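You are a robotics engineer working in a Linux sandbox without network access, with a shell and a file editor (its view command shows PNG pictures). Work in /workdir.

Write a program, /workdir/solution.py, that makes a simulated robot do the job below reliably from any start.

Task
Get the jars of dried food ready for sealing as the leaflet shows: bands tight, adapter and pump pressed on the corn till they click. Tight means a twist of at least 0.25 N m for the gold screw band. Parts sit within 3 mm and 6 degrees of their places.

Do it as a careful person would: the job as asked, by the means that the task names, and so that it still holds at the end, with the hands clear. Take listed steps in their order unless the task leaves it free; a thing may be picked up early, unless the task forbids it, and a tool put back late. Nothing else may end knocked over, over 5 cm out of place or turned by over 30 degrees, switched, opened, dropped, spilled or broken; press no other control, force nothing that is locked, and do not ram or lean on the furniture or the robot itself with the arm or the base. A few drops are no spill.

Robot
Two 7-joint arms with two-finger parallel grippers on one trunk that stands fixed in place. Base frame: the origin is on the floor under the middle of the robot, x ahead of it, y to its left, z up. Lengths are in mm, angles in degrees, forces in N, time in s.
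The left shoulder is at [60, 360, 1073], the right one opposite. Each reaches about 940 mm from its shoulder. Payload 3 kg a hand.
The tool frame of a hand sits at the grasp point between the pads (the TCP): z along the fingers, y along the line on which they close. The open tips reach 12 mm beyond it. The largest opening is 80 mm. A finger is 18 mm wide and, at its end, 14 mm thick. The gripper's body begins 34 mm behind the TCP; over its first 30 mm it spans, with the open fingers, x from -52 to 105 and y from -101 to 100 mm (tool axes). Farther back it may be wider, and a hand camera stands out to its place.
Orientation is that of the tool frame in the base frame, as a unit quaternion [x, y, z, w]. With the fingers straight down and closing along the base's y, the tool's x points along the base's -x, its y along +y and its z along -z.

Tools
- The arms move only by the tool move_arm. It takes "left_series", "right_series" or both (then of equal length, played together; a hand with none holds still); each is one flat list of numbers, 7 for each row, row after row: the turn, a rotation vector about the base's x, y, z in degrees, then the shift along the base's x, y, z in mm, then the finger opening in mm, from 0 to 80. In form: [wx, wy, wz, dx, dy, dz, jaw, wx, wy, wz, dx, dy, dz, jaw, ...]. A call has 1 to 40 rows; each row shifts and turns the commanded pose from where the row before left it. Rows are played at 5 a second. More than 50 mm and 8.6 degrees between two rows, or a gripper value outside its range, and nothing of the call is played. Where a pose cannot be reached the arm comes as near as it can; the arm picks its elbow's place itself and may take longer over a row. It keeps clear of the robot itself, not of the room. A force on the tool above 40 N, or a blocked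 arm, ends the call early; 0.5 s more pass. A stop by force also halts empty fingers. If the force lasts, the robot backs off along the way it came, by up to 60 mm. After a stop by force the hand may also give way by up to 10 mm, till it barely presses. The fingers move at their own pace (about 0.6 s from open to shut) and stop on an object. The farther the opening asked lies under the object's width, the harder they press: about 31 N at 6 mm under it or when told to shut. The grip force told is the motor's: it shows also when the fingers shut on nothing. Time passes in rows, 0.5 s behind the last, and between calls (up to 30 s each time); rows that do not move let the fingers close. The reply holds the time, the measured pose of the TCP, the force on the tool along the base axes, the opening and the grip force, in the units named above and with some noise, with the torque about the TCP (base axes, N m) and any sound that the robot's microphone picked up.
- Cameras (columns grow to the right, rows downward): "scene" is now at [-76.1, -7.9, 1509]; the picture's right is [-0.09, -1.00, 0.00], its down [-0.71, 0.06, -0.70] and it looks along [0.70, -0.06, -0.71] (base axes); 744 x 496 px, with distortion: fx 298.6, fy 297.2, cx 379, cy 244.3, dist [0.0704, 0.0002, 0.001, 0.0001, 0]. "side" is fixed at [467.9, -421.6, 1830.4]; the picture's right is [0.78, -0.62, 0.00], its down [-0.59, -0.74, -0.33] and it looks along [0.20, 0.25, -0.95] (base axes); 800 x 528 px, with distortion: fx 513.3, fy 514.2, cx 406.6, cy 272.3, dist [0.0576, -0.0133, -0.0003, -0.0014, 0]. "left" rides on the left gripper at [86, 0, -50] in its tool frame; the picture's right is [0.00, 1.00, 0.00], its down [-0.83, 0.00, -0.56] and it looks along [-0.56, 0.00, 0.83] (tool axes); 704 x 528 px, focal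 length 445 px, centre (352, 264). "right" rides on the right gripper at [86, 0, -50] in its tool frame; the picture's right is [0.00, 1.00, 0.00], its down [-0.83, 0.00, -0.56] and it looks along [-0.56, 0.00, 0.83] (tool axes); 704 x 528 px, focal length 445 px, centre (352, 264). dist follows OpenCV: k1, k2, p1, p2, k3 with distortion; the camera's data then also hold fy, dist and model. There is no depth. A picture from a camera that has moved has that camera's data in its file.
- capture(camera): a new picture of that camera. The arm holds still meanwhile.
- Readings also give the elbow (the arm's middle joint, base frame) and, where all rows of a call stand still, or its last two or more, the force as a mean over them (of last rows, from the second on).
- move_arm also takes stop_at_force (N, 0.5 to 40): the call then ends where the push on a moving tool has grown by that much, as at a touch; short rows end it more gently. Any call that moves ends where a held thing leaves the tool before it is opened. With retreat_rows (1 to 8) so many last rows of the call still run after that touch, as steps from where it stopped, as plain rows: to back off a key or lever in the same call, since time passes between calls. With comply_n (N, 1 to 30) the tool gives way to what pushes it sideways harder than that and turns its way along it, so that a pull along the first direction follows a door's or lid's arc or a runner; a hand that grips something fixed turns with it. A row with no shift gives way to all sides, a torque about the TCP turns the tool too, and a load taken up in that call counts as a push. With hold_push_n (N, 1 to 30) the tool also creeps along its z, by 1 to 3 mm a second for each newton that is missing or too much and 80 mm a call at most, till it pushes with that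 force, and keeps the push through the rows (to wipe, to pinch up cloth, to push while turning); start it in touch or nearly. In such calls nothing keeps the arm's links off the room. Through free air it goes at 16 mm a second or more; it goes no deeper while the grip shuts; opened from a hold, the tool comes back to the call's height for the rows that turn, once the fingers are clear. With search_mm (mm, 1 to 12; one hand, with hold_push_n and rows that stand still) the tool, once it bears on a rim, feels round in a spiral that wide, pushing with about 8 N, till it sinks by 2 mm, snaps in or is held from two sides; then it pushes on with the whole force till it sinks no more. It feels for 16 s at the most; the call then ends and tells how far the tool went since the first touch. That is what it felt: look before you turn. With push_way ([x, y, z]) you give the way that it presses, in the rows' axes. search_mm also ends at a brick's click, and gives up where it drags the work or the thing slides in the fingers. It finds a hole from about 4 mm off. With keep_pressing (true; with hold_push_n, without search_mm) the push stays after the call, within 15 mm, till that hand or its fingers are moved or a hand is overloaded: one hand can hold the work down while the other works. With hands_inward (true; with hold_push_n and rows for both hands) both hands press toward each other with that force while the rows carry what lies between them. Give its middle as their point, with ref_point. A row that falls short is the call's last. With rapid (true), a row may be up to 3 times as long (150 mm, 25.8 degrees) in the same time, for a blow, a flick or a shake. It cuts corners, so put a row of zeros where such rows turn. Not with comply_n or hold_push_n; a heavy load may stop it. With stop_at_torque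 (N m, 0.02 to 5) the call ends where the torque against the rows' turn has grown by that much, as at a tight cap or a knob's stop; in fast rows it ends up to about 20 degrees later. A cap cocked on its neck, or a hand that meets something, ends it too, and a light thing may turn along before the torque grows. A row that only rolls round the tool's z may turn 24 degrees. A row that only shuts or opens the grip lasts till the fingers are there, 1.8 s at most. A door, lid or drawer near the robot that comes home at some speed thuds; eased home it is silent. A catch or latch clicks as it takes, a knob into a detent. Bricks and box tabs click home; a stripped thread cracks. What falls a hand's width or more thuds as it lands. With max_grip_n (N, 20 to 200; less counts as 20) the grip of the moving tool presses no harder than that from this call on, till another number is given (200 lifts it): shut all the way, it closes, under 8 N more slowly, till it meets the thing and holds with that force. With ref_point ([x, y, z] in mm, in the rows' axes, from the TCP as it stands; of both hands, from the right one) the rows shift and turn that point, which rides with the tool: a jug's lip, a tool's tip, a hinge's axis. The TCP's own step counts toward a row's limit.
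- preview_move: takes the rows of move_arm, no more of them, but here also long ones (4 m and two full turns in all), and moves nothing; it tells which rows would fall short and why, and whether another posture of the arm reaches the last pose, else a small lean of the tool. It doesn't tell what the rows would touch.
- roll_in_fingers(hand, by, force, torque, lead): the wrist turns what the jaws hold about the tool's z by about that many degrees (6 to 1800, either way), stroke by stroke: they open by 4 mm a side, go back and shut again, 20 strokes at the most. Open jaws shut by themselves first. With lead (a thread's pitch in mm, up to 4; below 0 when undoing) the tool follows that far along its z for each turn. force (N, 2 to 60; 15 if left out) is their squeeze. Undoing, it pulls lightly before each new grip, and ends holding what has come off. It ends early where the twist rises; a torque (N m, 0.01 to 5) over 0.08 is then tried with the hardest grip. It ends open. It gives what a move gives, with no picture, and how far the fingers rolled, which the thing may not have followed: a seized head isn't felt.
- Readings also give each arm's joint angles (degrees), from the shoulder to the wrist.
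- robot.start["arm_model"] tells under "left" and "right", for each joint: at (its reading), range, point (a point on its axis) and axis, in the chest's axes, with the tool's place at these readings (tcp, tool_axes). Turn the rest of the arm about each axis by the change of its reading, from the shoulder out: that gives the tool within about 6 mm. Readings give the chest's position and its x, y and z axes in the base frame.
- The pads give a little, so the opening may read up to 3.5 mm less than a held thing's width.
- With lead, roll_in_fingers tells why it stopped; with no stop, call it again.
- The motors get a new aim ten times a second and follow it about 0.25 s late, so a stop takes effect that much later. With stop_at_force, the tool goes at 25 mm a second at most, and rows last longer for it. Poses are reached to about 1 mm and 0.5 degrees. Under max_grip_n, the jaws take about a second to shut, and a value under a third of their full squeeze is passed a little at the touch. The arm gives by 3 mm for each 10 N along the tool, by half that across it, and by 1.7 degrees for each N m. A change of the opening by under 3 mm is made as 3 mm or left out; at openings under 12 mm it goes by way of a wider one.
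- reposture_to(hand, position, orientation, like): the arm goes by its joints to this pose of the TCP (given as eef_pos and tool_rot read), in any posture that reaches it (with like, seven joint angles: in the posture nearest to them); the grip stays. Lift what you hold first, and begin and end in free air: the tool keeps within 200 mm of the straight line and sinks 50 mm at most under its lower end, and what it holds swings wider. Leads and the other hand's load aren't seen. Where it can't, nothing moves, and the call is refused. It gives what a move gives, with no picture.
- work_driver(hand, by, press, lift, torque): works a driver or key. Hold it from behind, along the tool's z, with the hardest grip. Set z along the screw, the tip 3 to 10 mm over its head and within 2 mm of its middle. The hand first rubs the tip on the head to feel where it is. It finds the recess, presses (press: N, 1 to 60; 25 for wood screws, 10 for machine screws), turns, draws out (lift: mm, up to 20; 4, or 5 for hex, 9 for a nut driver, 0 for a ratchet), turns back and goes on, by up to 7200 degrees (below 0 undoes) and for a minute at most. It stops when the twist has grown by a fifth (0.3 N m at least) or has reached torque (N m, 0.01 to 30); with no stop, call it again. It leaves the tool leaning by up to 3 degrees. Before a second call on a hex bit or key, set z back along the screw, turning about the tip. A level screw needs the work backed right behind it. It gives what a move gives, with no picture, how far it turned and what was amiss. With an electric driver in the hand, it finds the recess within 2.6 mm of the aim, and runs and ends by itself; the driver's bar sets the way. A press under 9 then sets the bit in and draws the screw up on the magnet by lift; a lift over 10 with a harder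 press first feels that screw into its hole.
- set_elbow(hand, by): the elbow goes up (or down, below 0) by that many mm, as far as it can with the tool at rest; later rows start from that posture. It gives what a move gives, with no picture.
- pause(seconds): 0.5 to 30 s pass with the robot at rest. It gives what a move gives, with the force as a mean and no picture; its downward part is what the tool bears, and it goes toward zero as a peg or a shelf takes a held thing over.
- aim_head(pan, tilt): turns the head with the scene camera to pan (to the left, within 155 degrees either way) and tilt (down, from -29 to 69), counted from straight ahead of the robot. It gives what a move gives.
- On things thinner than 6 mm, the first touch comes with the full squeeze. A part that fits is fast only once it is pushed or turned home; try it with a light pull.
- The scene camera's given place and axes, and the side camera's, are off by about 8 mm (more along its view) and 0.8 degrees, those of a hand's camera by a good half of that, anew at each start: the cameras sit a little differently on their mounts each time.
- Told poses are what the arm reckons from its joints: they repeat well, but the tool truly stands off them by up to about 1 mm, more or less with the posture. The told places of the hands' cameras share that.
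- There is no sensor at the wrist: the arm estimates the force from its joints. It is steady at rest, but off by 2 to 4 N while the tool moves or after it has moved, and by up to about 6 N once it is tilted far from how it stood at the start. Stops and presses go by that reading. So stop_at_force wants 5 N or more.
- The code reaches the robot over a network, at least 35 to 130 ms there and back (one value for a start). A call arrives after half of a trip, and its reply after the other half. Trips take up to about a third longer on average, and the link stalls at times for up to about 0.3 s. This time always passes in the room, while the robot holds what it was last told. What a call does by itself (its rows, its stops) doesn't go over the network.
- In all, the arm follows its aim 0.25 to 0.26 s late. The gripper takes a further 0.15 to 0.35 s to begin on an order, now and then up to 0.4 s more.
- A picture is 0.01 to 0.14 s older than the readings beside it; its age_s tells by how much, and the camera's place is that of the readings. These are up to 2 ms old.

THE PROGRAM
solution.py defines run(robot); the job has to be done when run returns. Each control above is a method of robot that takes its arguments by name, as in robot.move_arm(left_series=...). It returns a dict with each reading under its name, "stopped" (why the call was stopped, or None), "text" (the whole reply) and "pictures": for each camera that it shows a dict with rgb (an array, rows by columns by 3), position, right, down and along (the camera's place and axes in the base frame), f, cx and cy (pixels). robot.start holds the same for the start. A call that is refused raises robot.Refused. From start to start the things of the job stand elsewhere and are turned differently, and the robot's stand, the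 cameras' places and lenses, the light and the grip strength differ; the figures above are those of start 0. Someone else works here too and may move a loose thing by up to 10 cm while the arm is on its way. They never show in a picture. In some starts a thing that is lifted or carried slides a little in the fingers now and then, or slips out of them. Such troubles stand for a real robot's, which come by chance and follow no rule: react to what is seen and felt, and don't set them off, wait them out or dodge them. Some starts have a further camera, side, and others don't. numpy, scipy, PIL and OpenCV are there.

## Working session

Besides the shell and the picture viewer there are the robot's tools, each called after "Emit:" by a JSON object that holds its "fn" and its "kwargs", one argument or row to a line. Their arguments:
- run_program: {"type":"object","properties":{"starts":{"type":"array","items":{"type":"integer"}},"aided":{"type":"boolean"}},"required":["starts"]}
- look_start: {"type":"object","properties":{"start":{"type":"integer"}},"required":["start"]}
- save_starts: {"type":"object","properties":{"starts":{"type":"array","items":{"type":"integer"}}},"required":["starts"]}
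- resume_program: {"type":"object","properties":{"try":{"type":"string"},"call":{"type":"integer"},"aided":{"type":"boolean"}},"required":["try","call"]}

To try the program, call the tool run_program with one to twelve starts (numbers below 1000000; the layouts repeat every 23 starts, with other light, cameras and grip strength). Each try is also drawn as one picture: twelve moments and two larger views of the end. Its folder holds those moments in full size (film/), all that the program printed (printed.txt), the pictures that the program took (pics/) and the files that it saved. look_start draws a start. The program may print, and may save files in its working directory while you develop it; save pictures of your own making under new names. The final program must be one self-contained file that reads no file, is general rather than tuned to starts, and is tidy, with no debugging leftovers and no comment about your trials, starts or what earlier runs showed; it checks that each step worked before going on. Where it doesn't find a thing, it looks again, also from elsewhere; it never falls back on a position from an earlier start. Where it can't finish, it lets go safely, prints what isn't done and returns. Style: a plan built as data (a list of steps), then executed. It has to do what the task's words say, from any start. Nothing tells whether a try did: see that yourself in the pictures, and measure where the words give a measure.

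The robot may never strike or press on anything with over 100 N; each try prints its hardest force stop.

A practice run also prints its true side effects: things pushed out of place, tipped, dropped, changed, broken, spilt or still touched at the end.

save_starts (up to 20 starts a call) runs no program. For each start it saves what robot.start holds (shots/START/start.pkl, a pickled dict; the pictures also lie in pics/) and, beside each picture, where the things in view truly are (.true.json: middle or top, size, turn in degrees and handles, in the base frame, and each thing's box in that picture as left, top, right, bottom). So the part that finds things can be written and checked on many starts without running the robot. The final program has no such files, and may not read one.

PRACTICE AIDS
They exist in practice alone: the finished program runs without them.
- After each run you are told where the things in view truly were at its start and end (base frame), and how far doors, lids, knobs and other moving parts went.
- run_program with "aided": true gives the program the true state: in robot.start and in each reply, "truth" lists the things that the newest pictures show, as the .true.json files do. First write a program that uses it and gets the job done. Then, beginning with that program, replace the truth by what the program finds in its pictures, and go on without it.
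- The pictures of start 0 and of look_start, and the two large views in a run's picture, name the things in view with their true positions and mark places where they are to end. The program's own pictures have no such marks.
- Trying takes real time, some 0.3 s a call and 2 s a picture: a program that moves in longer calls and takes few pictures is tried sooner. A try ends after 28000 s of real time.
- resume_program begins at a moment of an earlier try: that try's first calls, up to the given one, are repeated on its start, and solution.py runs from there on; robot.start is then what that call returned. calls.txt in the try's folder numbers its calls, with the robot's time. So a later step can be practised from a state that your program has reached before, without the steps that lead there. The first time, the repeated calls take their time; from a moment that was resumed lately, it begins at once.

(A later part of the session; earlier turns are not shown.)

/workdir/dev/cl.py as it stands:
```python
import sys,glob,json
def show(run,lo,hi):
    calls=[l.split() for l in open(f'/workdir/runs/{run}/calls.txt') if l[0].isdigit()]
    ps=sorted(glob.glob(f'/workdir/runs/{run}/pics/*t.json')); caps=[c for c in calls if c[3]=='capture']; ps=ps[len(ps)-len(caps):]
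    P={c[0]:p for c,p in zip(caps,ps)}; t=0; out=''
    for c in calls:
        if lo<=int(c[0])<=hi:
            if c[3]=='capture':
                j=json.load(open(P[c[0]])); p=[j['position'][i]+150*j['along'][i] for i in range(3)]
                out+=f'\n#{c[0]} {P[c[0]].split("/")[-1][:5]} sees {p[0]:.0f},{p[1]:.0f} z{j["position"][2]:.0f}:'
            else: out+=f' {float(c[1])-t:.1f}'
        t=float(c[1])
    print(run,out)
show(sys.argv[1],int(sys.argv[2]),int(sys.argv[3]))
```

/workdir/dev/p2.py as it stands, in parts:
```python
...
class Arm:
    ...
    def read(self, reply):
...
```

```bash
cd /workdir && cat dev/p3.py
```

```text
# ---------------------------------------------------------------------------------------------
# What is on the table, and how to take it
# ---------------------------------------------------------------------------------------------

@dataclass(frozen=True)
class Hold:
    """How a part is held and brought to its seat."""
    grips: tuple        # where on its axis the pads bear, and how far beyond the TCP: best first
    width: float        # what the jaws read on it
    opening: float      # of the jaws round it
    entry: float        # how far over its place it may first touch
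    peek: tuple         # how far beyond and over its place the camera sees past it to the seat
    pitches: tuple = (0, -10, 10, -20, 20, -30, -40)
    squeeze: float = FULL_SQUEEZE


HOLDS = {
    **dict.fromkeys(FOODS, Hold(((92, 5),), 65.2, OPEN, 19, (20, 115))),
    "absorber": Hold(((12, 8), (12, 9.5)), 34.2, 46, 30, (0, 85)),
    "lid": Hold(((1.5, 7),), 66.2, OPEN, 8, (10, 65), squeeze=20),
    "band": Hold(((9, 5), (11, 6), (13, 7)), 71.7, OPEN, 16, (20, 75)),
    "adapter": Hold(((44, 4),), 33.2, 52, 20, (35, 85)),
    "pump": Hold((*product((80, 88, 60, 30), (3, 8)), (70, 9.5)), 39.3, 50, 10, (0, 22),
                 (45, 35, 55, 25, 75, -75, 90, -90, 105, -105, 120, -120)),
}
AWKWARD = 250.0         # from this cost on, a grasp is worth avoiding
RAKE = 30.0             # how far the pump is drawn nearer at a time
HOVER = 65.0            # how far short of a grasp the hand stops to look


class Scene:
    """What is known of the table. A stack is a ring of the holder and all that stands in it."""

    def __init__(self):
        self.holder = None
        self.trays = []
        self.loose = []
        self.lid_stands = []
        self.snags = []     # where the fingertips were bound when a grasp failed
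        self.stacks = {food: [Thing(food + " ring", (TABLE + BOARD) * UP)] for food in FOODS}

    def set_holder(self, holder):
        self.holder = holder
        for food in FOODS:
            self.set_stack(food, ring_of(holder, food).foot)

    def set_stack(self, food, middle):
        self.stacks[food] = [thing.over(middle) for thing in self.stacks[food]]

    def place(self, kind, food):
        """A part where it is to end."""
        return Thing(kind, self.stacks[food][0].at(LEVELS[kind]))

    def seat(self, food):
        """The part on which the next one is centred."""
        return [thing for thing in self.stacks[food] if thing.kind != "absorber"][-1]

    def placed(self):
        return sum(self.stacks.values(), [])

    def tray_near(self, point):
        return min(self.trays, key=lambda tray: apart(tray.middle, point))

    def note(self, thing):
        """Takes in a part that a look over the trays has shown. The stand of a lid is hidden
        under it at first, and looks like an absorber once it is bare."""
        floor = self.floor(thing.foot)
        on_stand = any(apart(thing.foot, stand.foot) < 12 for stand in self.lid_stands)
        if thing.kind == "lid" and not on_stand and thing.foot[2] > floor[2] + LID_STAND / 2:
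            self.lid_stands.append(Thing("lid stand", floor))
        if not (thing.kind == "absorber" and on_stand or any(map(thing.overlaps, self.placed()))):
            self.loose.append(thing)

    def ceiling(self):
        """A height at which nothing is in the way."""
        if not self.trays:
            return TABLE + 135
        return max(thing.skin()[:, 2].max() for thing in self.loose + self.placed()) + 15

    def floor(self, points):
        """These points, set down on the table, a tray or the holder's board."""
        points = np.array(points, float)
        points[..., 2] = TABLE
        for slab, level in [(tray, TRAY) for tray in self.trays] + [(self.holder, BOARD)]:
            points[..., 2] = np.where(slab.distance(points) < 0, TABLE + level, points[..., 2])
        return points

    def obstacles(self, thing):
        """Points on all that stands round a thing."""
        others = [other for other in self.loose + self.lid_stands + self.placed()
                  if not other.overlaps(thing)]
        return np.concatenate([other.skin() for other in others + self.trays + [self.holder]]
                              + [tray.skin(7) for tray in self.trays])


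@dataclass(frozen=True, eq=False)
class Grasp:
    """A way to take a thing or to set it down."""
    cost: float
    arm: Arm = None
    thing: Thing = None
    pose: Pose = None


NO_GRASP = Grasp(np.inf)


def cheapest(grasps):
    return min(grasps, key=lambda grasp: grasp.cost, default=NO_GRASP)


def load_for(kind, pitch, height, depth):
    """A part in the tool's frame, as it is meant to sit between the jaws."""
    axis = UP @ attitude(0, pitch)
    return Thing(kind, depth * UP - height * axis, axis)


def pose_for(load, thing, rotation):
    """The tool's pose, near to the given orientation, that makes the load lie as the thing does."""
    rotation = turn(swing(rotation @ load.axis, thing.axis)) @ rotation
    return Pose(thing.foot - rotation @ load.foot, rotation)


def peeking(pose, kind, aside=0.0):
    """From where the camera sees a seat, given the tool's pose with the part on that seat."""
    beyond, over = HOLDS[kind].peek
    return pose.shifted(at_height(pose.rotation @ [abs(aside) - beyond, aside, 0], over))


class Site:
    """A thing, or the place for one, with what stands round it."""

    def __init__(self, scene, thing):
        self.thing = thing
        self.floor = scene.floor(thing.middle)[2]
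        self.is_seat = scene.holder.distance(thing.middle) < 0
        self.leftward = thing.middle[1] - scene.holder.middle[1]
        self.snags = np.reshape(scene.snags, (-1, 1, 3))
        points = scene.obstacles(thing)
        self.points = points[np.linalg.norm(points[:, :2] - thing.middle[:2], axis=1) < 230]

    def approach(self, arm, load):
        """Of all the tool's poses round the thing's axis, the one with most room and reach."""
        thing, opening = self.thing, HOLDS[self.thing.kind].opening
        hand = corners(hand_boxes(opening)).reshape(-1, 3)
        first = pose_for(load, thing, attitude(0))
        crossing = (max(0, -self.leftward * arm.side) / 90) ** 4
        grasps = []
        for spin in range(0, 360, 10):
            pose = first.turned(spin * thing.axis, thing.foot)
            if lean_of(pose) > 60 or pose.to_base(hand)[:, 2].min() < self.floor + 1.2:
                continue
            before = peeking(pose, thing.kind) if self.is_seat else pose
            spare = min(arm.slack(pose), arm.slack(before.raised_to(TABLE + 220)))
            room = clearance(pose, opening, self.points) if spare > 0 else 0
            if room > 1.2 and clearance(pose.backed(HOVER), opening, self.points) > 5:
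                snagged = np.linalg.norm(self.snags - fingertips(pose, opening), axis=-1) < 12
                cost = (lean_of(pose) + 150 / room + 0.5 * max(0, 20 - spare)
                        + 0.03 * abs(arm.wrist(pose)[1]) + crossing + 40 * snagged.sum())
                grasps.append(Grasp(cost, arm, thing, pose))
        return cheapest(grasps)


def plan_grasp(scene, arms, things, place):
    """The best way to take one of these things so that it can be set down at a place."""
    hold, target = HOLDS[place.kind], Site(scene, place)
    sources = [Site(scene, thing) for thing in things]
    grasps = []
    for (rank, grip), pitch, arm in product(enumerate(hold.grips), hold.pitches, arms):
        load = load_for(place.kind, pitch, *grip)
        if clearance(Pose(np.zeros(3), np.eye(3)), OPEN, load.skin()) < 2:
            continue
        extra = 8 * rank + target.approach(arm, load).cost
        if extra < cheapest(grasps).cost:
            take = cheapest(site.approach(arm, load) for site in sources)
            grasps.append(replace(take, cost=take.cost + extra))
    return cheapest(grasps)


def free_spots(scene, thing):
    """Ways to lay a thing down on the trays, with room round it and near to the holder."""
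    points = scene.obstacles(thing)[::3, :2]
    lying = thing.kind == "pump"
    height = thing.shape.radius if lying else thing.shape.height / 2
    spots = []
    for tray in scene.trays:
        cells = np.array([tray.point(x, y) for x, y in product(range(-120, 121, 10), repeat=2)])
        room = np.linalg.norm(cells[:, None, :2] - points, axis=-1).min(1)
        far = np.linalg.norm(cells[:, :2] - [500, scene.holder.middle[1]], axis=1)
        best = (np.minimum(room, 90) - 0.1 * far).argmax()
        middle = at_height(cells[best], TABLE + TRAY + height)
        if room[best] > (thing.shape.height / 2 if lying else thing.shape.radius) + 8:
            spots += [Thing(thing.kind, middle - axis * thing.shape.height / 2, axis)
                      for axis in (heading(np.arange(0, 360, 30)) if lying else [UP])]
    return spots


def plan_relay(scene, arms, thing, food):
    """A grasp of a thing, and a free spot for it from which it is easy to take to its seat."""
    plans = [(NO_GRASP, None)]
    for arm in arms:
        spot = plan_grasp(scene, [arm], free_spots(scene, thing), scene.place(thing.kind, food))
        if spot.arm:
            plans.append((plan_grasp(scene, arms, [thing], spot.thing), spot.thing))
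    return min(plans, key=lambda plan: plan[0].cost)


def plan_rake(scene, arm, pump, way):
    """The pose and the opening in which the far fingertip hooks well behind a lying pump, with
    room to draw it along a way. A hand that is partly open reaches farther than a shut one."""
    def has_room(pose, opening):
        hand = pose.to_base(corners(hand_boxes(opening)))
        return ((hand - scene.floor(hand))[..., 2].min() > 3
                and clearance(pose, opening, points) > 2)

    points = Site(scene, pump).points
    for behind, lean, opening in product(range(16, 0, -2), range(10, 36, 4), range(36, 70, 6)):
        tip = pump.at(58) - behind * way + (pump.shape.radius - 1 - behind / 4) * UP
        poses = []
        for side in (1, -1):
            rotation = turn(lean * np.cross(UP, way)) @ attitude(bearing(way) + 90 * side)
            poses.append(Pose(tip - rotation @ [0, side * opening / 2, 12], rotation))
        for pose in sorted(poses, key=lambda pose: abs(arm.wrist(pose)[1])):
            if arm.slack(pose) > -3 and all(has_room(pose.shifted(by * way), opening)
                                            for by in np.linspace(0, RAKE, 4)):
                return pose, opening
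    return None


def strain(arm, holder, lean):
    """By how much an arm with its fingers at this lean is too short for the farthest ring."""
    top = max((ring_of(holder, food).at(190) for food in FOODS),
              key=lambda point: apart(point, arm.shoulder))
    return max(0, 10 - arm.slack(arm.posed(top, lean * unit(np.cross(top - arm.shoulder, UP)), 0)))


def plan_pull(scene, left, right):
    """The least shift of the holder between the trays that brings its rings within easy reach."""
    points = np.concatenate([thing.skin() for thing in scene.trays + scene.loose])
    front = max(tray.skin()[:, 0].min() for tray in scene.trays)
    gap = min(scene.holder.distance(points).min() - 1, 4)
    options = []
    for direction in range(156, 205, 2):
        for length in range(0, 250, 5):
            shift = length * heading(direction)
            holder = replace(scene.holder, middle=scene.holder.middle + shift)
            room = holder.distance(points).min()
            if length and (room < gap or holder.middle[0] < front + 65):
                break
            cost = 4 * strain(right, holder, 0) + strain(left, holder, 20) + 0.2 * length
            options.append((cost - 0.3 * min(room, 12) * (length > 0), shift))
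    return min(options, key=lambda option: option[0])[1]
```

```bash
cd /workdir && cat > dev/mont.py <<'E'
import sys,cv2,numpy as np
out,cols,scale=sys.argv[1],int(sys.argv[2]),float(sys.argv[3]); ims=[]
for p in sys.argv[4:]:
    im=cv2.imread(p); im=cv2.resize(im,(int(704*scale),int(528*scale)),interpolation=cv2.INTER_AREA); cv2.putText(im,'/'.join(p.split('/')[-3::2]),(4,14),0,.45,(0,255,255),1); ims.append(im)
while len(ims)%cols: ims.append(0*ims[0])
cv2.imwrite(out,np.vstack([np.hstack(ims[i:i+cols]) for i in range(0,len(ims),cols)]))
E
P=runs/097_start163/pics; python dev/mont.py dev/m.png 2 1 $P/075_left.png $P/085_right.png; python dev/cl.py 097_start160 150 420 | cut -c1-110
```

```text
097_start160  1.6 0.7 0.8 0.9 2.0
#155 186_r sees 704,-93 z984: 6.4 3.4
#158 190_l sees 701,241 z879: 3.7 1.8 1.0 4.0
#163 195_l sees 590,-95 z981: 1.6 1.4 1.5 1.4
#168 200_l sees 588,-95 z984: 1.7 1.8 1.7 1.4 0.8 0.7 1.0 2.1
#177 210_l sees 586,-96 z981: 5.7
#179 212_l sees 759,255 z902: 3.7 1.8 1.0 6.4
#184 218_l sees 729,-222 z1009: 1.6 1.2 1.5 1.5 6.0 3.7
#191 225_r sees 706,-205 z984: 1.9 1.1 2.1 1.8 0.7 0.8 0.9 2.0
#200 235_r sees 709,-208 z983: 5.7 3.7
#203 238_l sees 872,253 z844: 3.6 1.4 0.9 5.0
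#208 244_l sees 611,-203 z949: 1.6 1.2 1.1 1.4
#213 249_l sees 593,-212 z949: 1.6 4.1 1.8 1.7 0.8 0.7 1.0 1.9
#222 258_l sees 595,-211 z976: 1.7 0.9 2.0 1.4 0.7 0.8 0.9 2.0
#231 268_l sees 594,-211 z974: 5.2 3.0
#234 271_r sees 734,-467 z881: 3.6 1.6 0.9 4.1
#239 276_r sees 710,-85 z982: 2.0 1.1 1.4 1.3
#244 282_r sees 704,-92 z985: 4.8
#246 284_r sees 629,-474 z881: 3.7 1.7 1.0 4.0
#251 289_r sees 593,-90 z981: 2.0 1.2 1.3 1.4
#256 294_r sees 587,-97 z982: 4.3
#258 296_r sees 727,-366 z881: 3.7 1.5 1.0 2.4 1.3 2.6
#265 304_r sees 670,-187 z1135: 5.6 4.8
#268 307_l sees 708,39 z1102: 3.7
#270 309_l sees 633,171 z1104: 4.0
#272 311_l sees 772,232 z1104: 2.0
#274 313_l sees 631,173 z1114: 13.5 4.6
#277 317_r sees 750,-341 z1106: 4.0
#279 319_r sees 627,-429 z1107: 4.0
#281 321_r sees 726,-545 z1108: 2.0
#283 323_r sees 611,-482 z1116: 13.6
#285 325_r sees 622,-374 z881: 3.7 1.5 1.0 3.8
#290 331_r sees 713,-199 z981: 1.9 1.2 1.3 1.4
#295 336_r sees 709,-207 z983: 8.3
#297 338_r sees 828,-374 z909: 3.6 1.8 1.0 2.6 1.6 1.2 1.3 5.9
#306 348_r sees 808,-411 z910: 3.6 1.9 1.0 2.4 1.8 1.3 1.4 5.9
#315 357_r sees 807,-412 z909: 3.6 1.9 1.0 2.4 1.4 1.3 1.4 6.3
#324 367_r sees 807,-411 z910: 3.7 1.8 1.0 2.4 1.4 1.3 1.4 5.9
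#333 376_r sees 808,-411 z910: 3.7 1.3 1.0 2.4 1.3 1.2 1.3 5.6
#342 386_r sees 807,-411 z908: 3.6 1.4 0.9 2.4 1.4 1.3 1.4 6.8
#351 395_r sees 807,-411 z909: 3.6 1.9 0.9 2.5 1.6 1.3 1.4 4.0
#360 405_r sees 669,-188 z1135: 5.4 4.7
#363 408_l sees 707,37 z1103: 4.0
#365 410_l sees 633,170 z1104: 4.0
#367 412_l sees 772,233 z1104: 1.9
#369 414_l sees 630,174 z1114: 12.9 4.5
#372 418_r sees 751,-340 z1106: 4.0
#374 420_r sees 629,-427 z1106: 4.0
#376 422_r sees 727,-543 z1106: 1.9
#378 424_r sees 611,-481 z1116: 14.9
#380 426_r sees 807,-410 z909: 3.7 1.8 1.0 2.5 1.4 1.3 1.4 6.4
#389 436_r sees 807,-410 z908: 3.6 1.8 1.0 2.4 1.7 1.4 1.3 6.1
#398 445_r sees 807,-410 z909: 3.6 1.5 1.0 2.4 1.4 1.3 1.4 5.4
#407 454_r sees 807,-411 z910: 3.6 1.8 1.0 2.4 1.4 1.3 1.5 5.6
#416 464_r sees 807,-410 z908: 3.6 1.3 1.0 2.4
```

View /workdir/dev/m.png

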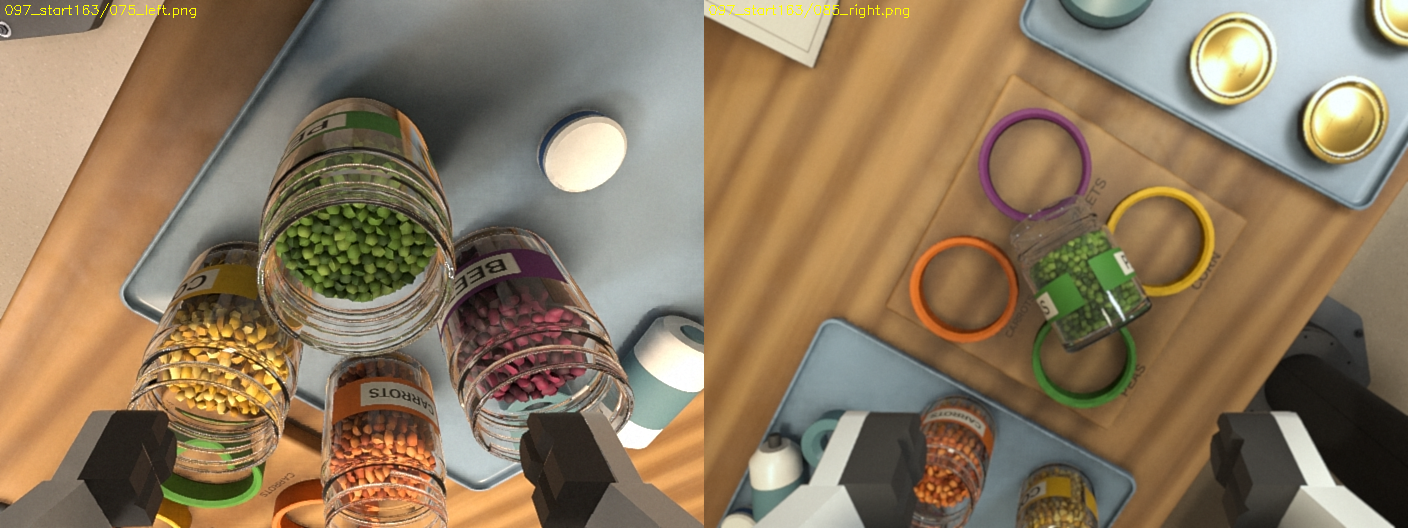

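```bash
cd /workdir && python - <<'E'
import glob,re
from collections import Counter
tot=0; sl=0; C=Counter()
for p in sorted(glob.glob('runs/*/printed.txt')):
    run=p.split('/')[1]; n=int(run[:3])
    if n not in (33,37,41,42,43,45,46,48,50,51,52,56,57,77,79,87,92,93,97): continue
    t=open(p).read(); tot+=1
    s=re.findall(r'the (\w+) slipped',t)
    if s:
        sl+=1; C.update(s); print(run,int(run.split('start')[1])%23,s,'FAIL' if 'Not done' in t else '')
print(tot,sl,C)
E
cat dev/p1.py
```

```text
037_start20 20 ['adapter', 'adapter', 'adapter'] 
041_start15 15 ['peas'] 
042_start19 19 ['pump', 'pump'] 
048_start43 20 ['adapter'] 
050_start36 13 ['corn', 'beets', 'pump'] 
050_start42 19 ['pump'] 
051_start108 16 ['pump'] 
051_start110 18 ['lid'] FAIL
052_start114 22 ['carrots'] 
056_start49 3 ['corn'] 
057_start124 9 ['carrots'] 
057_start126 11 ['corn'] 
079_start136 21 ['pump'] FAIL
079_start139 1 ['lid'] 
079_start140 2 ['absorber', 'adapter'] 
079_start144 6 ['lid'] FAIL
079_start145 7 ['corn'] 
079_start146 8 ['corn'] 
092_start31 8 ['absorber'] FAIL
093_start153 15 ['peas'] 
097_start160 22 ['lid', 'adapter', 'adapter'] FAIL
097_start163 2 ['peas'] FAIL
097_start167 6 ['carrots', 'absorber'] 
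153 23 Counter({'adapter': 7, 'pump': 6, 'corn': 5, 'lid': 4, 'peas': 3, 'carrots': 3, 'absorber': 3, 'beets': 1})
"""Gets four jars of dried food ready for sealing, in the order of the leaflet.

Lengths are in mm, angles in degrees and forces in N, all in the robot's base frame.
"""
from collections import Counter
from contextlib import suppress
from dataclasses import dataclass, field, replace
from itertools import dropwhile, product

import cv2
import numpy as np
from scipy.optimize import least_squares
from scipy.spatial.transform import Rotation

UP = np.array([0.0, 0.0, 1.0])
FLAT = np.eye(3)[:2]

# ---------------------------------------------------------------------------------------------
# The parts
# ---------------------------------------------------------------------------------------------

TABLE = 740.0           # height of the table's top
TRAY = 4.4              # a tray's floor over the table
TRAY_RIM = 11.0
TRAY_HALF = (166.0, 155.0)
LID_STAND = 12.0        # a lid's stand over the tray
PUMP_STAND = 4.0        # the foot of the upright pump over the tray, in its stand or beside it
BOARD = 19.0            # the holder's board over the table
THREAD = 4.8            # how far a band goes down as it is screwed on
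COCKED = (18.0, 21.5)   # the tilts of a band that hangs on the lid's edge
RING_PITCH = 114.6
RING_CORNERS = {"peas": (-1, 1), "corn": (-1, -1), "carrots": (1, 1), "beets": (1, -1)}
FOODS = tuple(RING_CORNERS)
PARTS = Counter(FOODS, absorber=4, lid=4, band=3, adapter=1, pump=1)

# How high each part's foot ends over the board.
LEVELS = {**dict.fromkeys(FOODS, 0.0), "absorber": 68.0, "lid": 96.7, "band": 84.0,
          "adapter": 80.2, "pump": 121.2}

# Colour classes: ranges of hue and saturation in the plane (log R/G, log B/G).
COLOURS = {
    "wood": (-62, -44, 0.27, 0.66),
    "gold": (-105, -63, 0.20, 1.30),
    "teal": (152, 200, 0.16, 0.50),
    "peas": (-128, -93, 0.35, 2.00),
    "corn": (-92, -64, 0.40, 2.00),
    "carrots": (-50, -15, 0.35, 2.00),
    "beets": (-5, 45, 0.15, 2.00),
    "peas ring": (-140, -108, 0.45, 2.00),
    "corn ring": (-104, -69, 0.50, 3.00),
    "carrots ring": (-62, -35, 0.60, 3.00),
    "beets ring": (22, 60, 0.40, 2.00),
}
WOOD_CHROMA = np.array([0.26, -0.36], np.float32)
SEEN = 0.62             # how well a thing's edges have to match a picture


@dataclass(frozen=True)
class Shape:
    """A round part, as circles (radius, height, ...) about its axis.

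    A slope is that of the surface's normal: 90 along the axis, 0 straight out.
    """
    hull: tuple         # (radius, height): their convex hull is the outline
    rims: tuple         # (radius, height, slope): edges on the surface
    patches: tuple      # (radius, height, slope, colour): what it looks like
    beside: tuple       # (radius, height, colour): where that colour has to end
    height: float
    crisp: float        # the share of its edges that a good picture shows

    @property
    def radius(self):
        return max(radius for radius, _ in self.hull)


def jar_shape(food):
    return Shape(hull=((36.6, 5), (36.6, 71), (34.8, 80), (34.2, 91), (32.3, 97.3)),
                 rims=((32.3, 97.3, 90), (29.6, 98, 90), (30.5, 64, 90),
                       (36.8, 25, 0), (36.8, 50, 0)),
                 patches=tuple((r, 66, 90, c) for r in (8, 17, 25) for c in (food, "grainy")),
                 beside=((48, 66, food), (52, 66, "grainy")), height=98, crisp=0.7)


def ring_shape(food):
    colour = food + " ring"
    return Shape(hull=((43.7, 0), (43.7, 18.5)), rims=((43.7, 18.5, 90),),
                 patches=((41.5, 18.5, 90, colour),),
                 beside=((57, 10, colour),), height=18.5, crisp=0.9)


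SHAPES = {
    "absorber": Shape(hull=((18, 1.5), (18, 14.5), (16.6, 16)),
                      rims=((18, 5, 0), (18, 11, 0)),
                      patches=((5, 16, 90, "bright"), (13, 16, 90, "bright")),
                      beside=((23, 9, "bright"),), height=16, crisp=0.85),
    "lid": Shape(hull=((33.9, 0.8), (33.5, 3)), rims=((29.6, 3, 90), (26.6, 1.8, 90)),
                 patches=tuple((r, 3, 90, "gold") for r in (6, 15, 24, 31)),
                 beside=((41, 3, "gold"),), height=3, crisp=0.9),
    "band": Shape(hull=((36.2, 0.5), (36, 14.5), (34.8, 17)), rims=((28.5, 17, 90),),
                  patches=((32, 17, 90, "gold"),),
                  beside=((8, 9, "gold"), (48, 9, "gold")), height=17, crisp=0.95),
    "adapter": Shape(hull=((42.8, 1), (42.7, 18), (39.7, 25)),
                     rims=((5.5, 49.5, 90), (16.15, 51, 90)),
                     patches=((11, 51, 90, "teal"), (26, 30, 90, "teal"), (36, 26, 90, "teal")),
                     beside=((56, 14, "teal"),), height=51, crisp=0.85),
    "stand": Shape(hull=((26.6, 0), (26.6, 19)), rims=((17.2, 19, 90), (26.6, 19, 90)),
                   patches=((22, 19, 90, "teal"),),
                   beside=((38, 10, "teal"),), height=19, crisp=0.85),
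    "lid stand": Shape(hull=((18, 0), (18, LID_STAND)), rims=(), patches=(), beside=(),
                       height=LID_STAND, crisp=1),
    "pump": Shape(hull=((11, 10), (20, 22), (20.2, 41), (20.2, 76.5), (20, 97), (17, 100)),
                  rims=((20.2, 41, 0), (20.2, 76.5, 0), (8, 100.5, 90), (17, 100, 90)),
                  patches=((20, 30, 0, "white"), (20, 48, 0, "teal"), (20, 69, 0, "teal"),
                           (20, 88, 0, "white"), (13, 100, 90, "white"), (3, 100, 90, "teal")),
                  beside=((31, 58, "teal"),), height=100, crisp=0.75),
    **{food: jar_shape(food) for food in FOODS},
    **{food + " ring": ring_shape(food) for food in FOODS},
}


@dataclass(eq=False)
class Thing:
    """A part and its pose: the middle of its foot, and the axis from there to its top."""
    kind: str
    foot: np.ndarray
    axis: np.ndarray = field(default_factory=UP.copy)
    edges: float = 0.0      # how well its edges matched the picture: about 1 at best
    colour: float = 0.0     # how well its colours did

    @property
    def shape(self):
        return SHAPES[self.kind]

    @property
    def middle(self):
        return self.at(self.shape.height / 2)

    @property
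    def top(self):
        return self.at(self.shape.height)

    @property
    def tilt(self):
        return float(np.degrees(np.arccos(min(self.axis[2], 1))))

    @property
    def score(self):
        return 2 * self.edges + self.colour

    def at(self, height):
        return self.foot + height * self.axis

    def over(self, point, rise=0.0):
        """The same thing with its foot over a point, and higher by rise."""
        return replace(self, foot=at_height(point, self.foot[2] + rise))

    def overlaps(self, other):
        """Whether the two claim the same place, as seen from above."""
        if {self.kind, other.kind} == {"pump", "stand"}:
            return False
        mine, theirs = (np.linspace(t.at(0.2 * t.shape.height), t.at(0.85 * t.shape.height), 5)
                        for t in (self, other))
        gap = np.linalg.norm((mine[:, None] - theirs)[..., :2], axis=-1).min()
        return gap < 0.75 * (self.shape.radius + other.shape.radius)

    def skin(self):
        """Points on its surface, for keeping clear of it."""
        circles = list(self.shape.hull) + [rim[:2] for rim in self.shape.rims]
        for (r0, h0), (r1, h1) in zip(self.shape.hull, self.shape.hull[1:]):
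            circles += [(max(r0, r1), h) for h in np.arange(h0 + 12, h1, 12)]
        circles += [(r / 2, h) for r, h in (self.shape.hull[0], self.shape.hull[-1])]
        rounds = [self.at(h) + r * spokes(self.axis, 20) for r, h in circles]
        return np.concatenate(rounds + [[self.foot]])


# ---------------------------------------------------------------------------------------------
# Geometry
# ---------------------------------------------------------------------------------------------

def unit(v):
    return v / np.maximum(np.linalg.norm(v, axis=-1, keepdims=True), 1e-9)


def turn(rotation_vector):
    return Rotation.from_rotvec(rotation_vector, degrees=True).as_matrix()


def turn_between(before, after):
    return Rotation.from_matrix(after @ before.T).as_rotvec(degrees=True)


def heading(degrees):
    angle = np.radians(degrees)
    return np.stack([np.cos(angle), np.sin(angle), 0 * angle], -1)


def bearing(v):
    return float(np.degrees(np.arctan2(v[1], v[0])))


def wrap(degrees):
    return (degrees + 180) % 360 - 180


def apart(a, b):
    """The distance of two points as seen from above."""
    return float(np.hypot(a[0] - b[0], a[1] - b[1]))


def at_height(point, z):
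    return np.array([point[0], point[1], z], float)


def spokes(axis, count):
    """Unit vectors evenly spread round an axis."""
    first = unit(np.cross([0, 1, 0] if abs(axis[2]) > 0.7 else UP, axis))
    flat = heading(np.arange(count) * 360 / count)
    return flat[:, :1] * first + flat[:, 1:2] * np.cross(axis, first)


def grid(xs, ys, z):
    x, y = np.meshgrid(xs, ys, indexing="ij")
    return np.stack([x, y, np.full(x.shape, float(z))], -1)


@dataclass(frozen=True, eq=False)
class Pose:
    """A place and an orientation of the tool."""
    position: np.ndarray
    rotation: np.ndarray

    def shifted(self, by):
        return Pose(self.position + by, self.rotation)

    def backed(self, by):
        """The pose drawn back along the fingers."""
        return self.shifted(-by * self.rotation[:, 2])

    def raised_to(self, z):
        return Pose(at_height(self.position, max(z, self.position[2])), self.rotation)

    def turned(self, rotation_vector, pivot):
        change = turn(rotation_vector)
        return Pose(pivot + change @ (self.position - pivot), change @ self.rotation)

    def to_base(self, points):
        return self.position + points @ self.rotation.T

    def to_tool(self, points):
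        return (points - self.position) @ self.rotation

    def holding(self, thing):
        """The thing in the tool's frame."""
        return replace(thing, foot=self.to_tool(thing.foot), axis=thing.axis @ self.rotation)

    def carrying(self, load):
        """The load in the base frame."""
        return replace(load, foot=self.to_base(load.foot), axis=self.rotation @ load.axis)


@dataclass(frozen=True, eq=False)
class Slab:
    """A rectangle on the table: a tray or the holder's board. middle is level with its edge."""
    middle: np.ndarray
    yaw: float
    half: tuple = (118.0, 115.0)

    def point(self, x, y):
        return self.middle + x * heading(self.yaw) + y * heading(self.yaw + 90)

    def distance(self, points):
        """How far these points lie outside of it, as seen from above."""
        return (abs((points - self.middle) @ turn(self.yaw * UP))[..., :2] - self.half).max(-1)

    def skin(self, inset=0.0):
        corners = [self.point(x * (self.half[0] - inset), y * (self.half[1] - inset))
                   for x, y in ((1, 1), (-1, 1), (-1, -1), (1, -1), (1, 1))]
        return np.concatenate([np.linspace(a, b, 80) for a, b in zip(corners, corners[1:])])


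def ring_of(holder, food):
    return Thing(food + " ring", holder.point(*np.multiply(RING_CORNERS[food], RING_PITCH / 2)))


# ---------------------------------------------------------------------------------------------
# Seeing
# ---------------------------------------------------------------------------------------------

def chroma(rgb):
    logs = np.log(cv2.GaussianBlur(rgb.astype(np.float32), (0, 0), 0.9) + 6)
    return logs[..., [0, 2]] - logs[..., [1]]


def colour_cast(pictures):
    """The colour of the light as a camera shows it, judged by the wood in its pictures."""
    tones = np.concatenate([chroma(rgb)[(rgb.max(-1) < 245) & (rgb.max(-1) > 70)][::7]
                            for rgb in (picture["rgb"] for picture in pictures)])
    wood = np.array([0.34, -0.48])
    for reach in (0.2, 0.12, 0.1):
        near = np.linalg.norm(tones - wood, axis=1) < reach
        if near.any():
            wood = np.median(tones[near], axis=0)
    return (wood - WOOD_CHROMA).astype(np.float32)


class View:
    """A hand camera's picture. mount corrects the camera's told place: a shift and a turn."""

    def __init__(self, picture, mount, cast):
        self.picture = picture
        self.rgb = np.asarray(picture["rgb"])
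        self.focal = picture["f"]
        self.centre = np.array([picture["cx"], picture["cy"]])
        self.cast = cast
        self.remount(mount)
        lab = cv2.cvtColor(self.rgb.astype(np.float32) / 255, cv2.COLOR_RGB2Lab)
        self.lab = cv2.GaussianBlur(lab, (0, 0), 0.8)
        self.slopes = [cv2.Sobel(self.lab, -1, *order, scale=1 / 8) for order in ((1, 0), (0, 1))]
        tone = chroma(self.rgb) - cast
        self.hue = np.degrees(np.arctan2(tone[..., 1], tone[..., 0]))
        self.saturation = np.linalg.norm(tone, axis=-1)
        self.clear = np.pad(np.ones(np.array(self.hue.shape) - 6, np.float32), 3)
        self.masks = {}

    def remount(self, mount):
        told = np.array([self.picture[key] for key in ("right", "down", "along")])
        self.place = np.asarray(self.picture["position"]) + mount[:3] @ told
        self.axes = turn(mount[3:]) @ told

    def project(self, points):
        local = (points - self.place) @ self.axes.T
        return local[..., :2] / np.maximum(local[..., 2:], 1.0) * self.focal + self.centre

    def without(self, clouds):
        """The clear part of the picture, less what lies behind these clouds of points."""
        clear = self.clear.copy()
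        for points in clouds:
            pixels = np.clip(self.project(points), -3000, 3000).astype(np.int32)
            cv2.fillConvexPoly(clear, cv2.convexHull(pixels), 0)
            cv2.polylines(clear, [cv2.convexHull(pixels)], True, 0, 7)
        return clear

    def hide(self, *clouds):
        self.clear = self.without(clouds)

    def mask(self, colour):
        if colour not in self.masks:
            self.masks[colour] = self.classify(colour).astype(np.float32)
        return self.masks[colour]

    def classify(self, colour):
        light = self.lab[..., 0]
        if colour == "grainy":
            along, across = (slope[..., 0] / (light + 15) for slope in self.slopes)
            xx, yy, xy = (cv2.GaussianBlur(m, (0, 0), 4)
                          for m in (along * along, across * across, along * across))
< truncated lines 381-386 >
...(abs(wrap(self.hue + 60)) < 70) & (self.saturation < 0.17)
            return ((warm | (self.saturation < 0.11)) & (light > 25)) | (self.rgb.min(-1) > 232)
        low, high, pale, deep = COLOURS[colour]
        return (((self.hue - low) % 360 < high - low)
                & (self.saturation > pale) & (self.saturation < deep))


def sample(image, pixels):
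    """The image's values at any array of pixel positions; zero outside of it."""
    flat = np.clip(pixels.reshape(-1, 2), -9, 9999).astype(np.float32)
    table = np.resize(flat, (len(flat) // 512 + 1, 512, 2))
    values = cv2.remap(image, table, None, cv2.INTER_LINEAR).reshape(-1, *image.shape[2:])
    return values[:len(flat)].reshape(pixels.shape[:-1] + image.shape[2:])


def facing(view, points, out, axis, slope):
    normal = out * np.cos(np.radians(slope)) + axis * np.sin(np.radians(slope))
    return (unit(view.place - points) * normal).sum(-1)


def colour_match(view, shape, feet, axis):
    """How well the colours fit a part at each of these places: 1 at best."""
    out = spokes(axis, 16)
    feet = feet[..., None, :]
    counts = {}
    for radius, height, slope, colour in shape.patches:
        points = feet + radius * out + height * axis
        pixels = view.project(points)
        faces = facing(view, points, out, axis, slope) > 0.25
        shown = faces * sample(view.clear, pixels)
        count = np.sum([shown * sample(view.mask(colour), pixels), shown, faces], -1)
        counts[colour] = counts.get(colour, 0) + count
    match = np.min([hits / np.maximum(shown, 0.6 * due + 1)
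                    for hits, shown, due in counts.values()], axis=0)
    spill = 0
    for radius, height, colour in shape.beside:
        pixels = view.project(feet + radius * out + height * axis)
        shown = sample(view.clear, pixels)
        share = (shown * sample(view.mask(colour), pixels)).sum(-1) / (shown.sum(-1) + 1)
        spill = np.maximum(spill, share)
    return match * (1 - spill ** 2)


def outline(view, thing, count=90):
    """Points on the edges that a thing should show, and their normals in the picture."""
    out = spokes(thing.axis, 72)
    cloud = np.concatenate([thing.at(h) + r * out for r, h in thing.shape.hull])
    pixels = view.project(cloud)
    order = cv2.convexHull(pixels.astype(np.float32), returnPoints=False)[:, 0]
    order = np.append(order, order[0])
    sides = np.diff(pixels[order], axis=0)
    run = np.append(0, np.cumsum(np.linalg.norm(sides, axis=1) + 1e-6))
    marks = (np.arange(count) + 0.5) * run[-1] / count
    points = [np.stack([np.interp(marks, run, c) for c in cloud[order].T], -1)]
    tangents = [sides[np.searchsorted(run, marks) - 1]]
    for radius, height, slope in thing.shape.rims:
        rim = thing.at(height) + radius * out
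        faces = facing(view, rim, out, thing.axis, slope) > 0.2
        pixels = view.project(rim)
        points.append(rim[faces])
        tangents.append((np.roll(pixels, -1, 0) - np.roll(pixels, 1, 0))[faces])
    return np.concatenate(points), unit(np.concatenate(tangents))[:, ::-1] * [1, -1]


def edge_strength(view, pixels, normals):
    """How strongly the picture changes along the normals, and not across them."""
    du, dv = (sample(slope, pixels) for slope in view.slopes)
    along = np.linalg.norm(du * normals[..., :1] + dv * normals[..., 1:], axis=-1)
    across = np.linalg.norm(du * normals[..., 1:] - dv * normals[..., :1], axis=-1)
    return np.maximum(along - 1.5 * across, 0) * (sample(view.clear, pixels) > 0.99)


def match_edges(view, thing, reach):
    """Pairs the outline with edges about reach pixels off: points, normals, pixels, share."""
    points, normals = outline(view, thing)
    pixels = view.project(points)
    offsets = np.arange(-2 * reach, 2 * reach + 0.1, 0.25)
    strength = edge_strength(view, pixels[:, None] + offsets[:, None] * normals[:, None],
                             normals[:, None])
    strength = cv2.GaussianBlur(strength, (7, 1), 1.5)
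    peak = np.zeros(strength.shape, bool)
    peak[:, 1:-1] = (strength[:, 1:-1] > strength[:, :-2]) & (strength[:, 1:-1] >= strength[:, 2:])
    merit = peak * (strength > 0.6) * np.sqrt(strength) * np.exp(-0.5 * (offsets / reach) ** 2)
    found = merit.max(1) > 0
    offset = offsets[merit.argmax(1)]
    shown = max((sample(view.clear, pixels) > 0.99).sum(), 0.5 * len(points))
    share = (found & (abs(offset) < 1.3)).sum() / shown / thing.shape.crisp
    return points[found], normals[found], (pixels + offset[:, None] * normals)[found], share


def slide_to_edges(view, thing, reach, ways=FLAT):
    """The thing, shifted along the given ways to where its outline meets most edges."""
    points, normals = outline(view, thing, 60)
    steps = np.linspace(-reach, reach, 2 * min(int(reach / 0.7), 12) + 1)
    shifts = np.array(list(product(steps, repeat=len(ways)))) @ ways
    strength = edge_strength(view, view.project(points + shifts[:, None]), normals)
    return replace(thing, foot=thing.foot + shifts[(strength / (strength + 2)).sum(1).argmax()])


def fit(view, thing, doubt=(30, 30, 0, 0, 0, 10), axes=np.eye(3)):
    """Fits a thing's outline to a picture. doubt: about its place along and turn about the axes."""
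    doubt = np.maximum(doubt, 0.01)
    guess, pivot = thing, thing.middle

    def moved(points, change):
        return pivot + axes @ change[:3] + (points - pivot) @ turn(axes @ change[3:]).T

    change = np.zeros(6)
    for reach in (3, 2, 1.5, 1):
        points, normals, pixels, _ = match_edges(view, thing, reach)
        first = pivot + (points - pivot - axes @ change[:3]) @ turn(axes @ change[3:])
        now = view.project(points)
        rows = np.stack([((view.project(moved(first, change + step)) - now) * normals).sum(1) * 100
                         for step in np.eye(6) / 100], 1)
        misses, step = ((pixels - now) * normals).sum(1), np.zeros(6)
        for _ in range(5):
            weighted = rows.T * 0.3 / (1 + ((misses - rows @ step) / (0.5 * reach)) ** 2)
            step = np.linalg.solve(weighted @ rows + np.diag(doubt ** -2),
                                   weighted @ misses - change / doubt ** 2)
        change = change + step
        thing = replace(guess, foot=moved(guess.foot, change),
                        axis=turn(axes @ change[3:]) @ guess.axis)
    return replace(thing, edges=match_edges(view, thing, 1)[3],
                   colour=float(colour_match(view, thing.shape, thing.foot, thing.axis)))


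def sharpest(things):
    return max(things, key=lambda thing: thing.edges)


def sight(view, thing, reach=10):
    """The thing as a picture shows it, within reach of where it should be; None if it does not."""
    guesses = [slide_to_edges(view, thing, reach)]
    best = sharpest(fit(view, guess) for guess in [thing] + guesses)
    if thing.kind == "pump":
        guesses.append(slide_to_edges(view, thing, reach, view.axes[:2]))
    if best.edges < SEEN or thing.foot[2] < TABLE + BOARD or thing.kind == "pump":
        askew = sharpest(fit(view, guess, (30, 30, 5, 5, 5, 10)) for guess in guesses)
        best = askew if askew.edges > best.edges + 0.15 else best
    if thing.kind in ("lid", "absorber") and best.edges + best.colour < 1.05:
        return None
    return best if best.edges >= SEEN else None


def sight_collar(view, place):
    """A band or the adapter on a jar, whether it is home, rests higher or is cocked; else None."""
    level = [fit(view, slide_to_edges(view, place.over(place.foot, THREAD * step), 5))
             for step in range(4)]
    tilted = [Thing(place.kind, place.at(2 * THREAD), turn(tilt * way) @ UP)
              for tilt, way in product(COCKED, spokes(UP, 16))]
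    cocked = [fit(view, slide_to_edges(view, part, 5), (30, 30, 0, 3, 3, 10)) for part in tilted]
    best = sharpest(level + cocked)
    return best if best.edges >= SEEN else None


def end_match(view, pump):
    """How well the picture shows the pump's two ends, which tell the way it points."""
    points, normals = outline(view, pump)
    ends = abs((points - pump.foot) @ pump.axis - 58) > 38
    strength = edge_strength(view, view.project(points[ends]), normals[ends])
    return (strength / (strength + 2)).mean()


def right_way_round(views, thing):
    """A lying pump looks much the same from either end: this tries both."""
    if thing.kind != "pump" or thing.axis[2] > 0.5:
        return thing
    return max(thing, replace(thing, foot=thing.at(117), axis=-thing.axis), key=lambda pump: sum(
        end_match(view, fit(view, slide_to_edges(view, pump, 3))) for view in views))


def resting_poses(kind):
    """The ways a part may rest: the height of its middle over the floor, and its axis."""
    shape = SHAPES[kind]
    rises = {"lid": (0, LID_STAND), "pump": (PUMP_STAND,)}.get(kind, (0,))
    poses = [(shape.height / 2 + rise, UP) for rise in rises]
    if kind == "pump":
        poses += [(shape.radius, heading(angle)) for angle in range(0, 360, 15)]
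    return poses


def find(view, kind, floors, most=8):
    """What looks like this kind of part and rests on one of these floor points."""
    shape = SHAPES[kind]
    guesses = []
    for height, axis in resting_poses(kind):
        middles = floors + height * UP
        middles = middles[(sample(view.clear, view.project(middles)) > 0)
                          & (unit(view.place - middles)[:, 2] > 0.3)]
        feet = middles - axis * shape.height / 2
        if kind == "pump":
            feet = feet[sample(view.mask("teal"), view.project(feet + 58 * axis))
                        + abs(axis[2]) > 0]
        match = colour_match(view, shape, feet, axis) if len(feet) else np.zeros(1)
        for _ in range(most):
            best = match.argmax()
            if match[best] < 0.4:
                break
            gaps = np.linalg.norm(feet - feet[best], axis=1)
            level_with_it = (gaps < 0.6 * shape.radius) & (match > match[best] - 0.04)
            guesses.append(Thing(kind, feet[level_with_it].mean(0), axis, colour=match[best]))
            match[gaps < 1.3 * shape.radius] = 0
    guesses = sorted(guesses, key=lambda guess: -guess.colour)[:2 * most]
    things = [fit(view, slide_to_edges(view, guess, 8)) for guess in guesses]
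    return [thing for thing in things if thing.edges > 0.7 and thing.colour > 0.45]


def find_parts(views, kinds, floors):
    """The parts that these pictures show. Of two in one place, the one seen more often counts."""
    sightings = [[thing for kind in kinds for thing in find(view, kind, floors)] for view in views]

    def support(thing):
        return thing.score + sum(
            max([other.score - 1.5 for other in seen if other.kind == thing.kind
                 and np.linalg.norm(other.foot - thing.foot) < 4], default=0)
            for seen in sightings)

    kept = []
    for thing in sorted(sum(sightings, []), key=support, reverse=True):
        if not any(thing.overlaps(other) for other in kept):
            kept.append(right_way_round(views, thing))
    return kept


def find_holder(view):
    """Where the colours of the holder's four rings match best, and how well: 1 at best."""
    step = 4
    feet = grid(np.arange(400, 1050, step), np.arange(-500, 450, step), TABLE + BOARD)
    maps = {food: colour_match(view, SHAPES[food + " ring"], feet, UP).astype(np.float32)
            for food in FOODS}
    found = []
    for yaw in range(0, 360, 2):
        match = 0
        for food in FOODS:
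            x, y, _ = ring_of(Slab(np.zeros(3), yaw), food).foot / step
            match = match + cv2.warpAffine(maps[food], np.array([[1, 0, -y], [0, 1, -x]]),
                                           feet.shape[1::-1]) / len(FOODS)
        match = cv2.GaussianBlur(match, (0, 0), 0.6)
        found.append((Slab(feet.reshape(-1, 3)[match.argmax()], yaw), float(match.max())))
    return max(found, key=lambda entry: entry[1])


def rings_in(view, holder, reach, rise):
    """The rings that a picture shows well, each fitted by itself."""
    rings = {food: fit(view, slide_to_edges(view, ring_of(holder, food), reach),
                       (30, 30, rise, 0, 0, 0)) for food in FOODS}
    return {food: ring for food, ring in rings.items() if ring.edges > 0.5 and ring.colour > 0.4}


def holder_under(rings):
    """The holder's pose that goes with two or more of its rings."""
    seen = np.array([complex(*ring.foot[:2]) for ring in rings.values()])
    model = np.array([complex(*RING_CORNERS[food]) for food in rings]) * RING_PITCH / 2
    yaw = np.angle(np.vdot(model - model.mean(), seen))
    middle = (seen - model * np.exp(1j * yaw)).mean()
    return Slab(np.array([middle.real, middle.imag, TABLE + BOARD]), np.degrees(yaw))


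def calibrate(views, holder):
    """The camera's mount and the holder's pose that explain the rings in all these pictures."""
    def unpack(values):
        return values[:6], Slab(holder.middle + [*values[6:8], 0], holder.yaw + values[8])

    def misses(values, pairs):
        mount, board = unpack(values)
        errors = [mount / [5, 5, 8, 0.6, 0.6, 0.6]]
        for view, food, offsets, normals, pixels in pairs:
            view.remount(mount)
            seen = view.project(ring_of(board, food).foot + offsets)
            errors.append(((seen - pixels) * normals).sum(1))
        return np.concatenate(errors)

    values = np.zeros(9)
    for reach, rise in ((20, 8), (6, 2), (2, 0.5)):
        mount, board = unpack(values)
        pairs = []
        for view in views:
            view.remount(mount)
            for food, ring in rings_in(view, board, reach, rise).items():
                points, normals, pixels, _ = match_edges(view, ring, 1)
                top = points[:, 2] > ring.middle[2]
                pairs.append((view, food, points[top] - ring.foot, normals[top], pixels[top]))
        result = least_squares(misses, values, args=(pairs,), loss="soft_l1", f_scale=0.5)
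        values = result.x
    return (*unpack(values), len(pairs), float(np.median(abs(result.fun))))


def find_tray(views, cells):
    """Where a tray's rim best parts the wood from the rest on a grid, and how well: 1 at best."""
    step = cells[1, 0, 0] - cells[0, 0, 0]
    shown = [sample(view.clear, view.project(cells)) for view in views]
    votes = [1 - 2 * sample(view.mask("wood"), view.project(cells)) for view in views]
    metal = (np.multiply(shown, votes).sum(0) / np.maximum(sum(shown), 1)).astype(np.float32)
    around = grid(*[np.arange(-250 // step, 250 // step + 1) * step] * 2, 0)
    found = []
    for yaw in range(180):
        outside = Slab(np.zeros(3), yaw, TRAY_HALF).distance(around)
        template = -np.sign(outside) * (abs(outside) < 12)
        match = cv2.filter2D(metal, -1, template, borderType=cv2.BORDER_CONSTANT)
        tray = Slab(cells.reshape(-1, 3)[match.argmax()], yaw, TRAY_HALF)
        found.append((tray, float(match.max() / abs(template).sum())))
    return max(found, key=lambda entry: entry[1])
```

```bash
cd /workdir && ls dev/*.png | head -80; ls; grep -il leaflet dev/*.py | head
```

```text
dev/a.png
dev/b.png
dev/ends_051.png
dev/ends_052.png
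dev/ends_057.png
dev/ends_079.png
dev/ends_093.png
dev/ends_097.png
dev/leaf.png
dev/m.png
dev/ph.png
dev/side0.png
dev/side12.png
dev/side18.png
dev/side6.png
dev/t110.png
dev
pics
runs
shots
solution.py
start0
dev/final_051.py
dev/final_057.py
dev/final_079.py
dev/final_093.py
dev/final_097.py
dev/p1.py
dev/p4.py
dev/p4_087.py
```

View /workdir/dev/leaf.png

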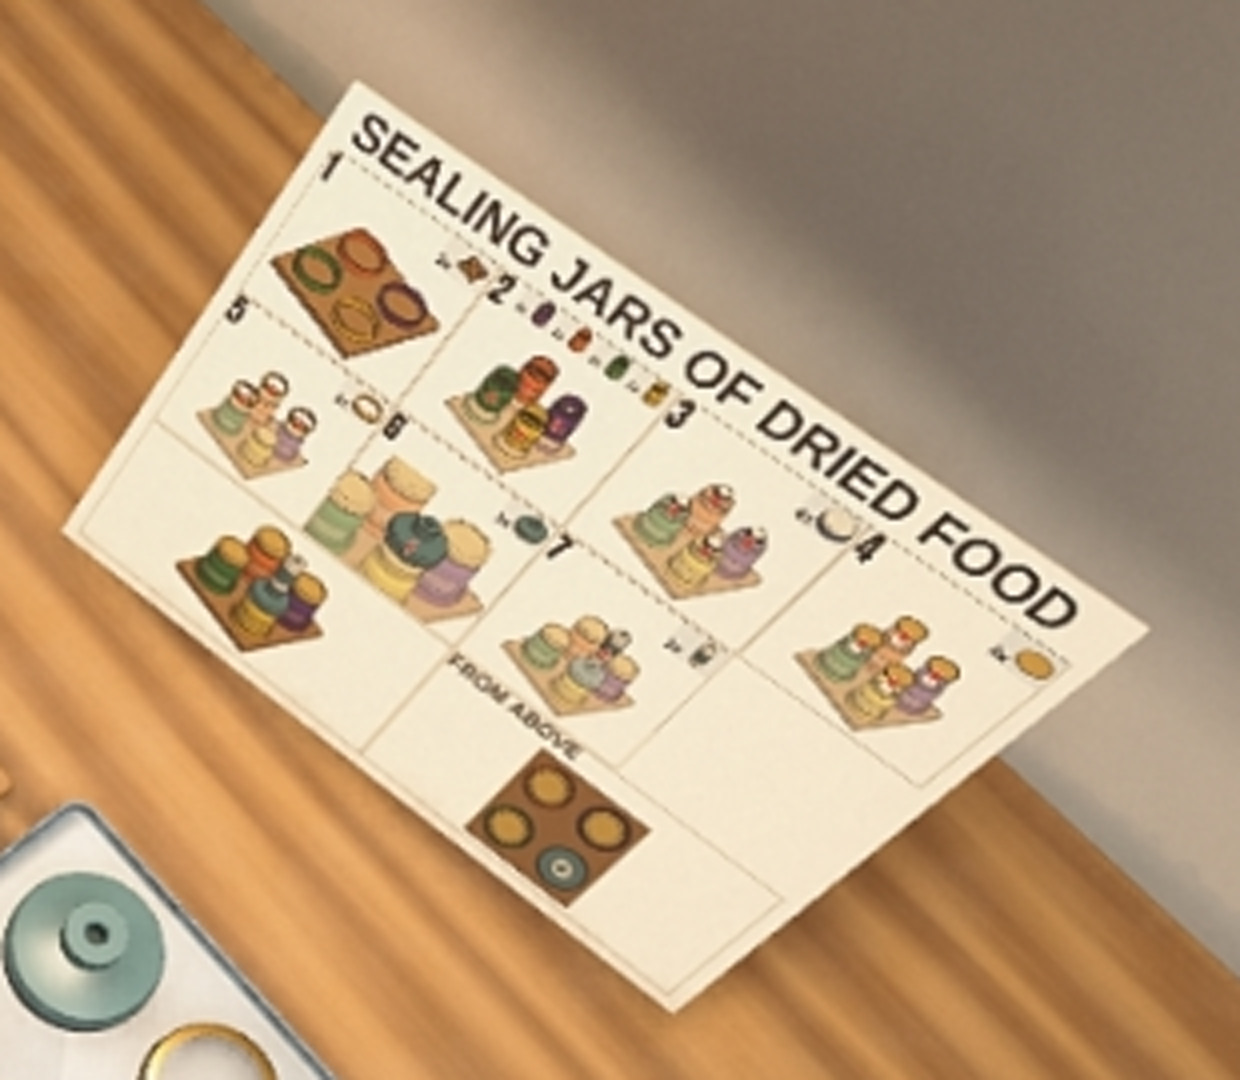

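```bash
cd /workdir && P=runs/097_start160/pics; python dev/mont.py dev/m.png 2 1 $P/304_right.png $P/317_right.png $P/338_right.png $P/348_right.png
```

```text
(no output)
```

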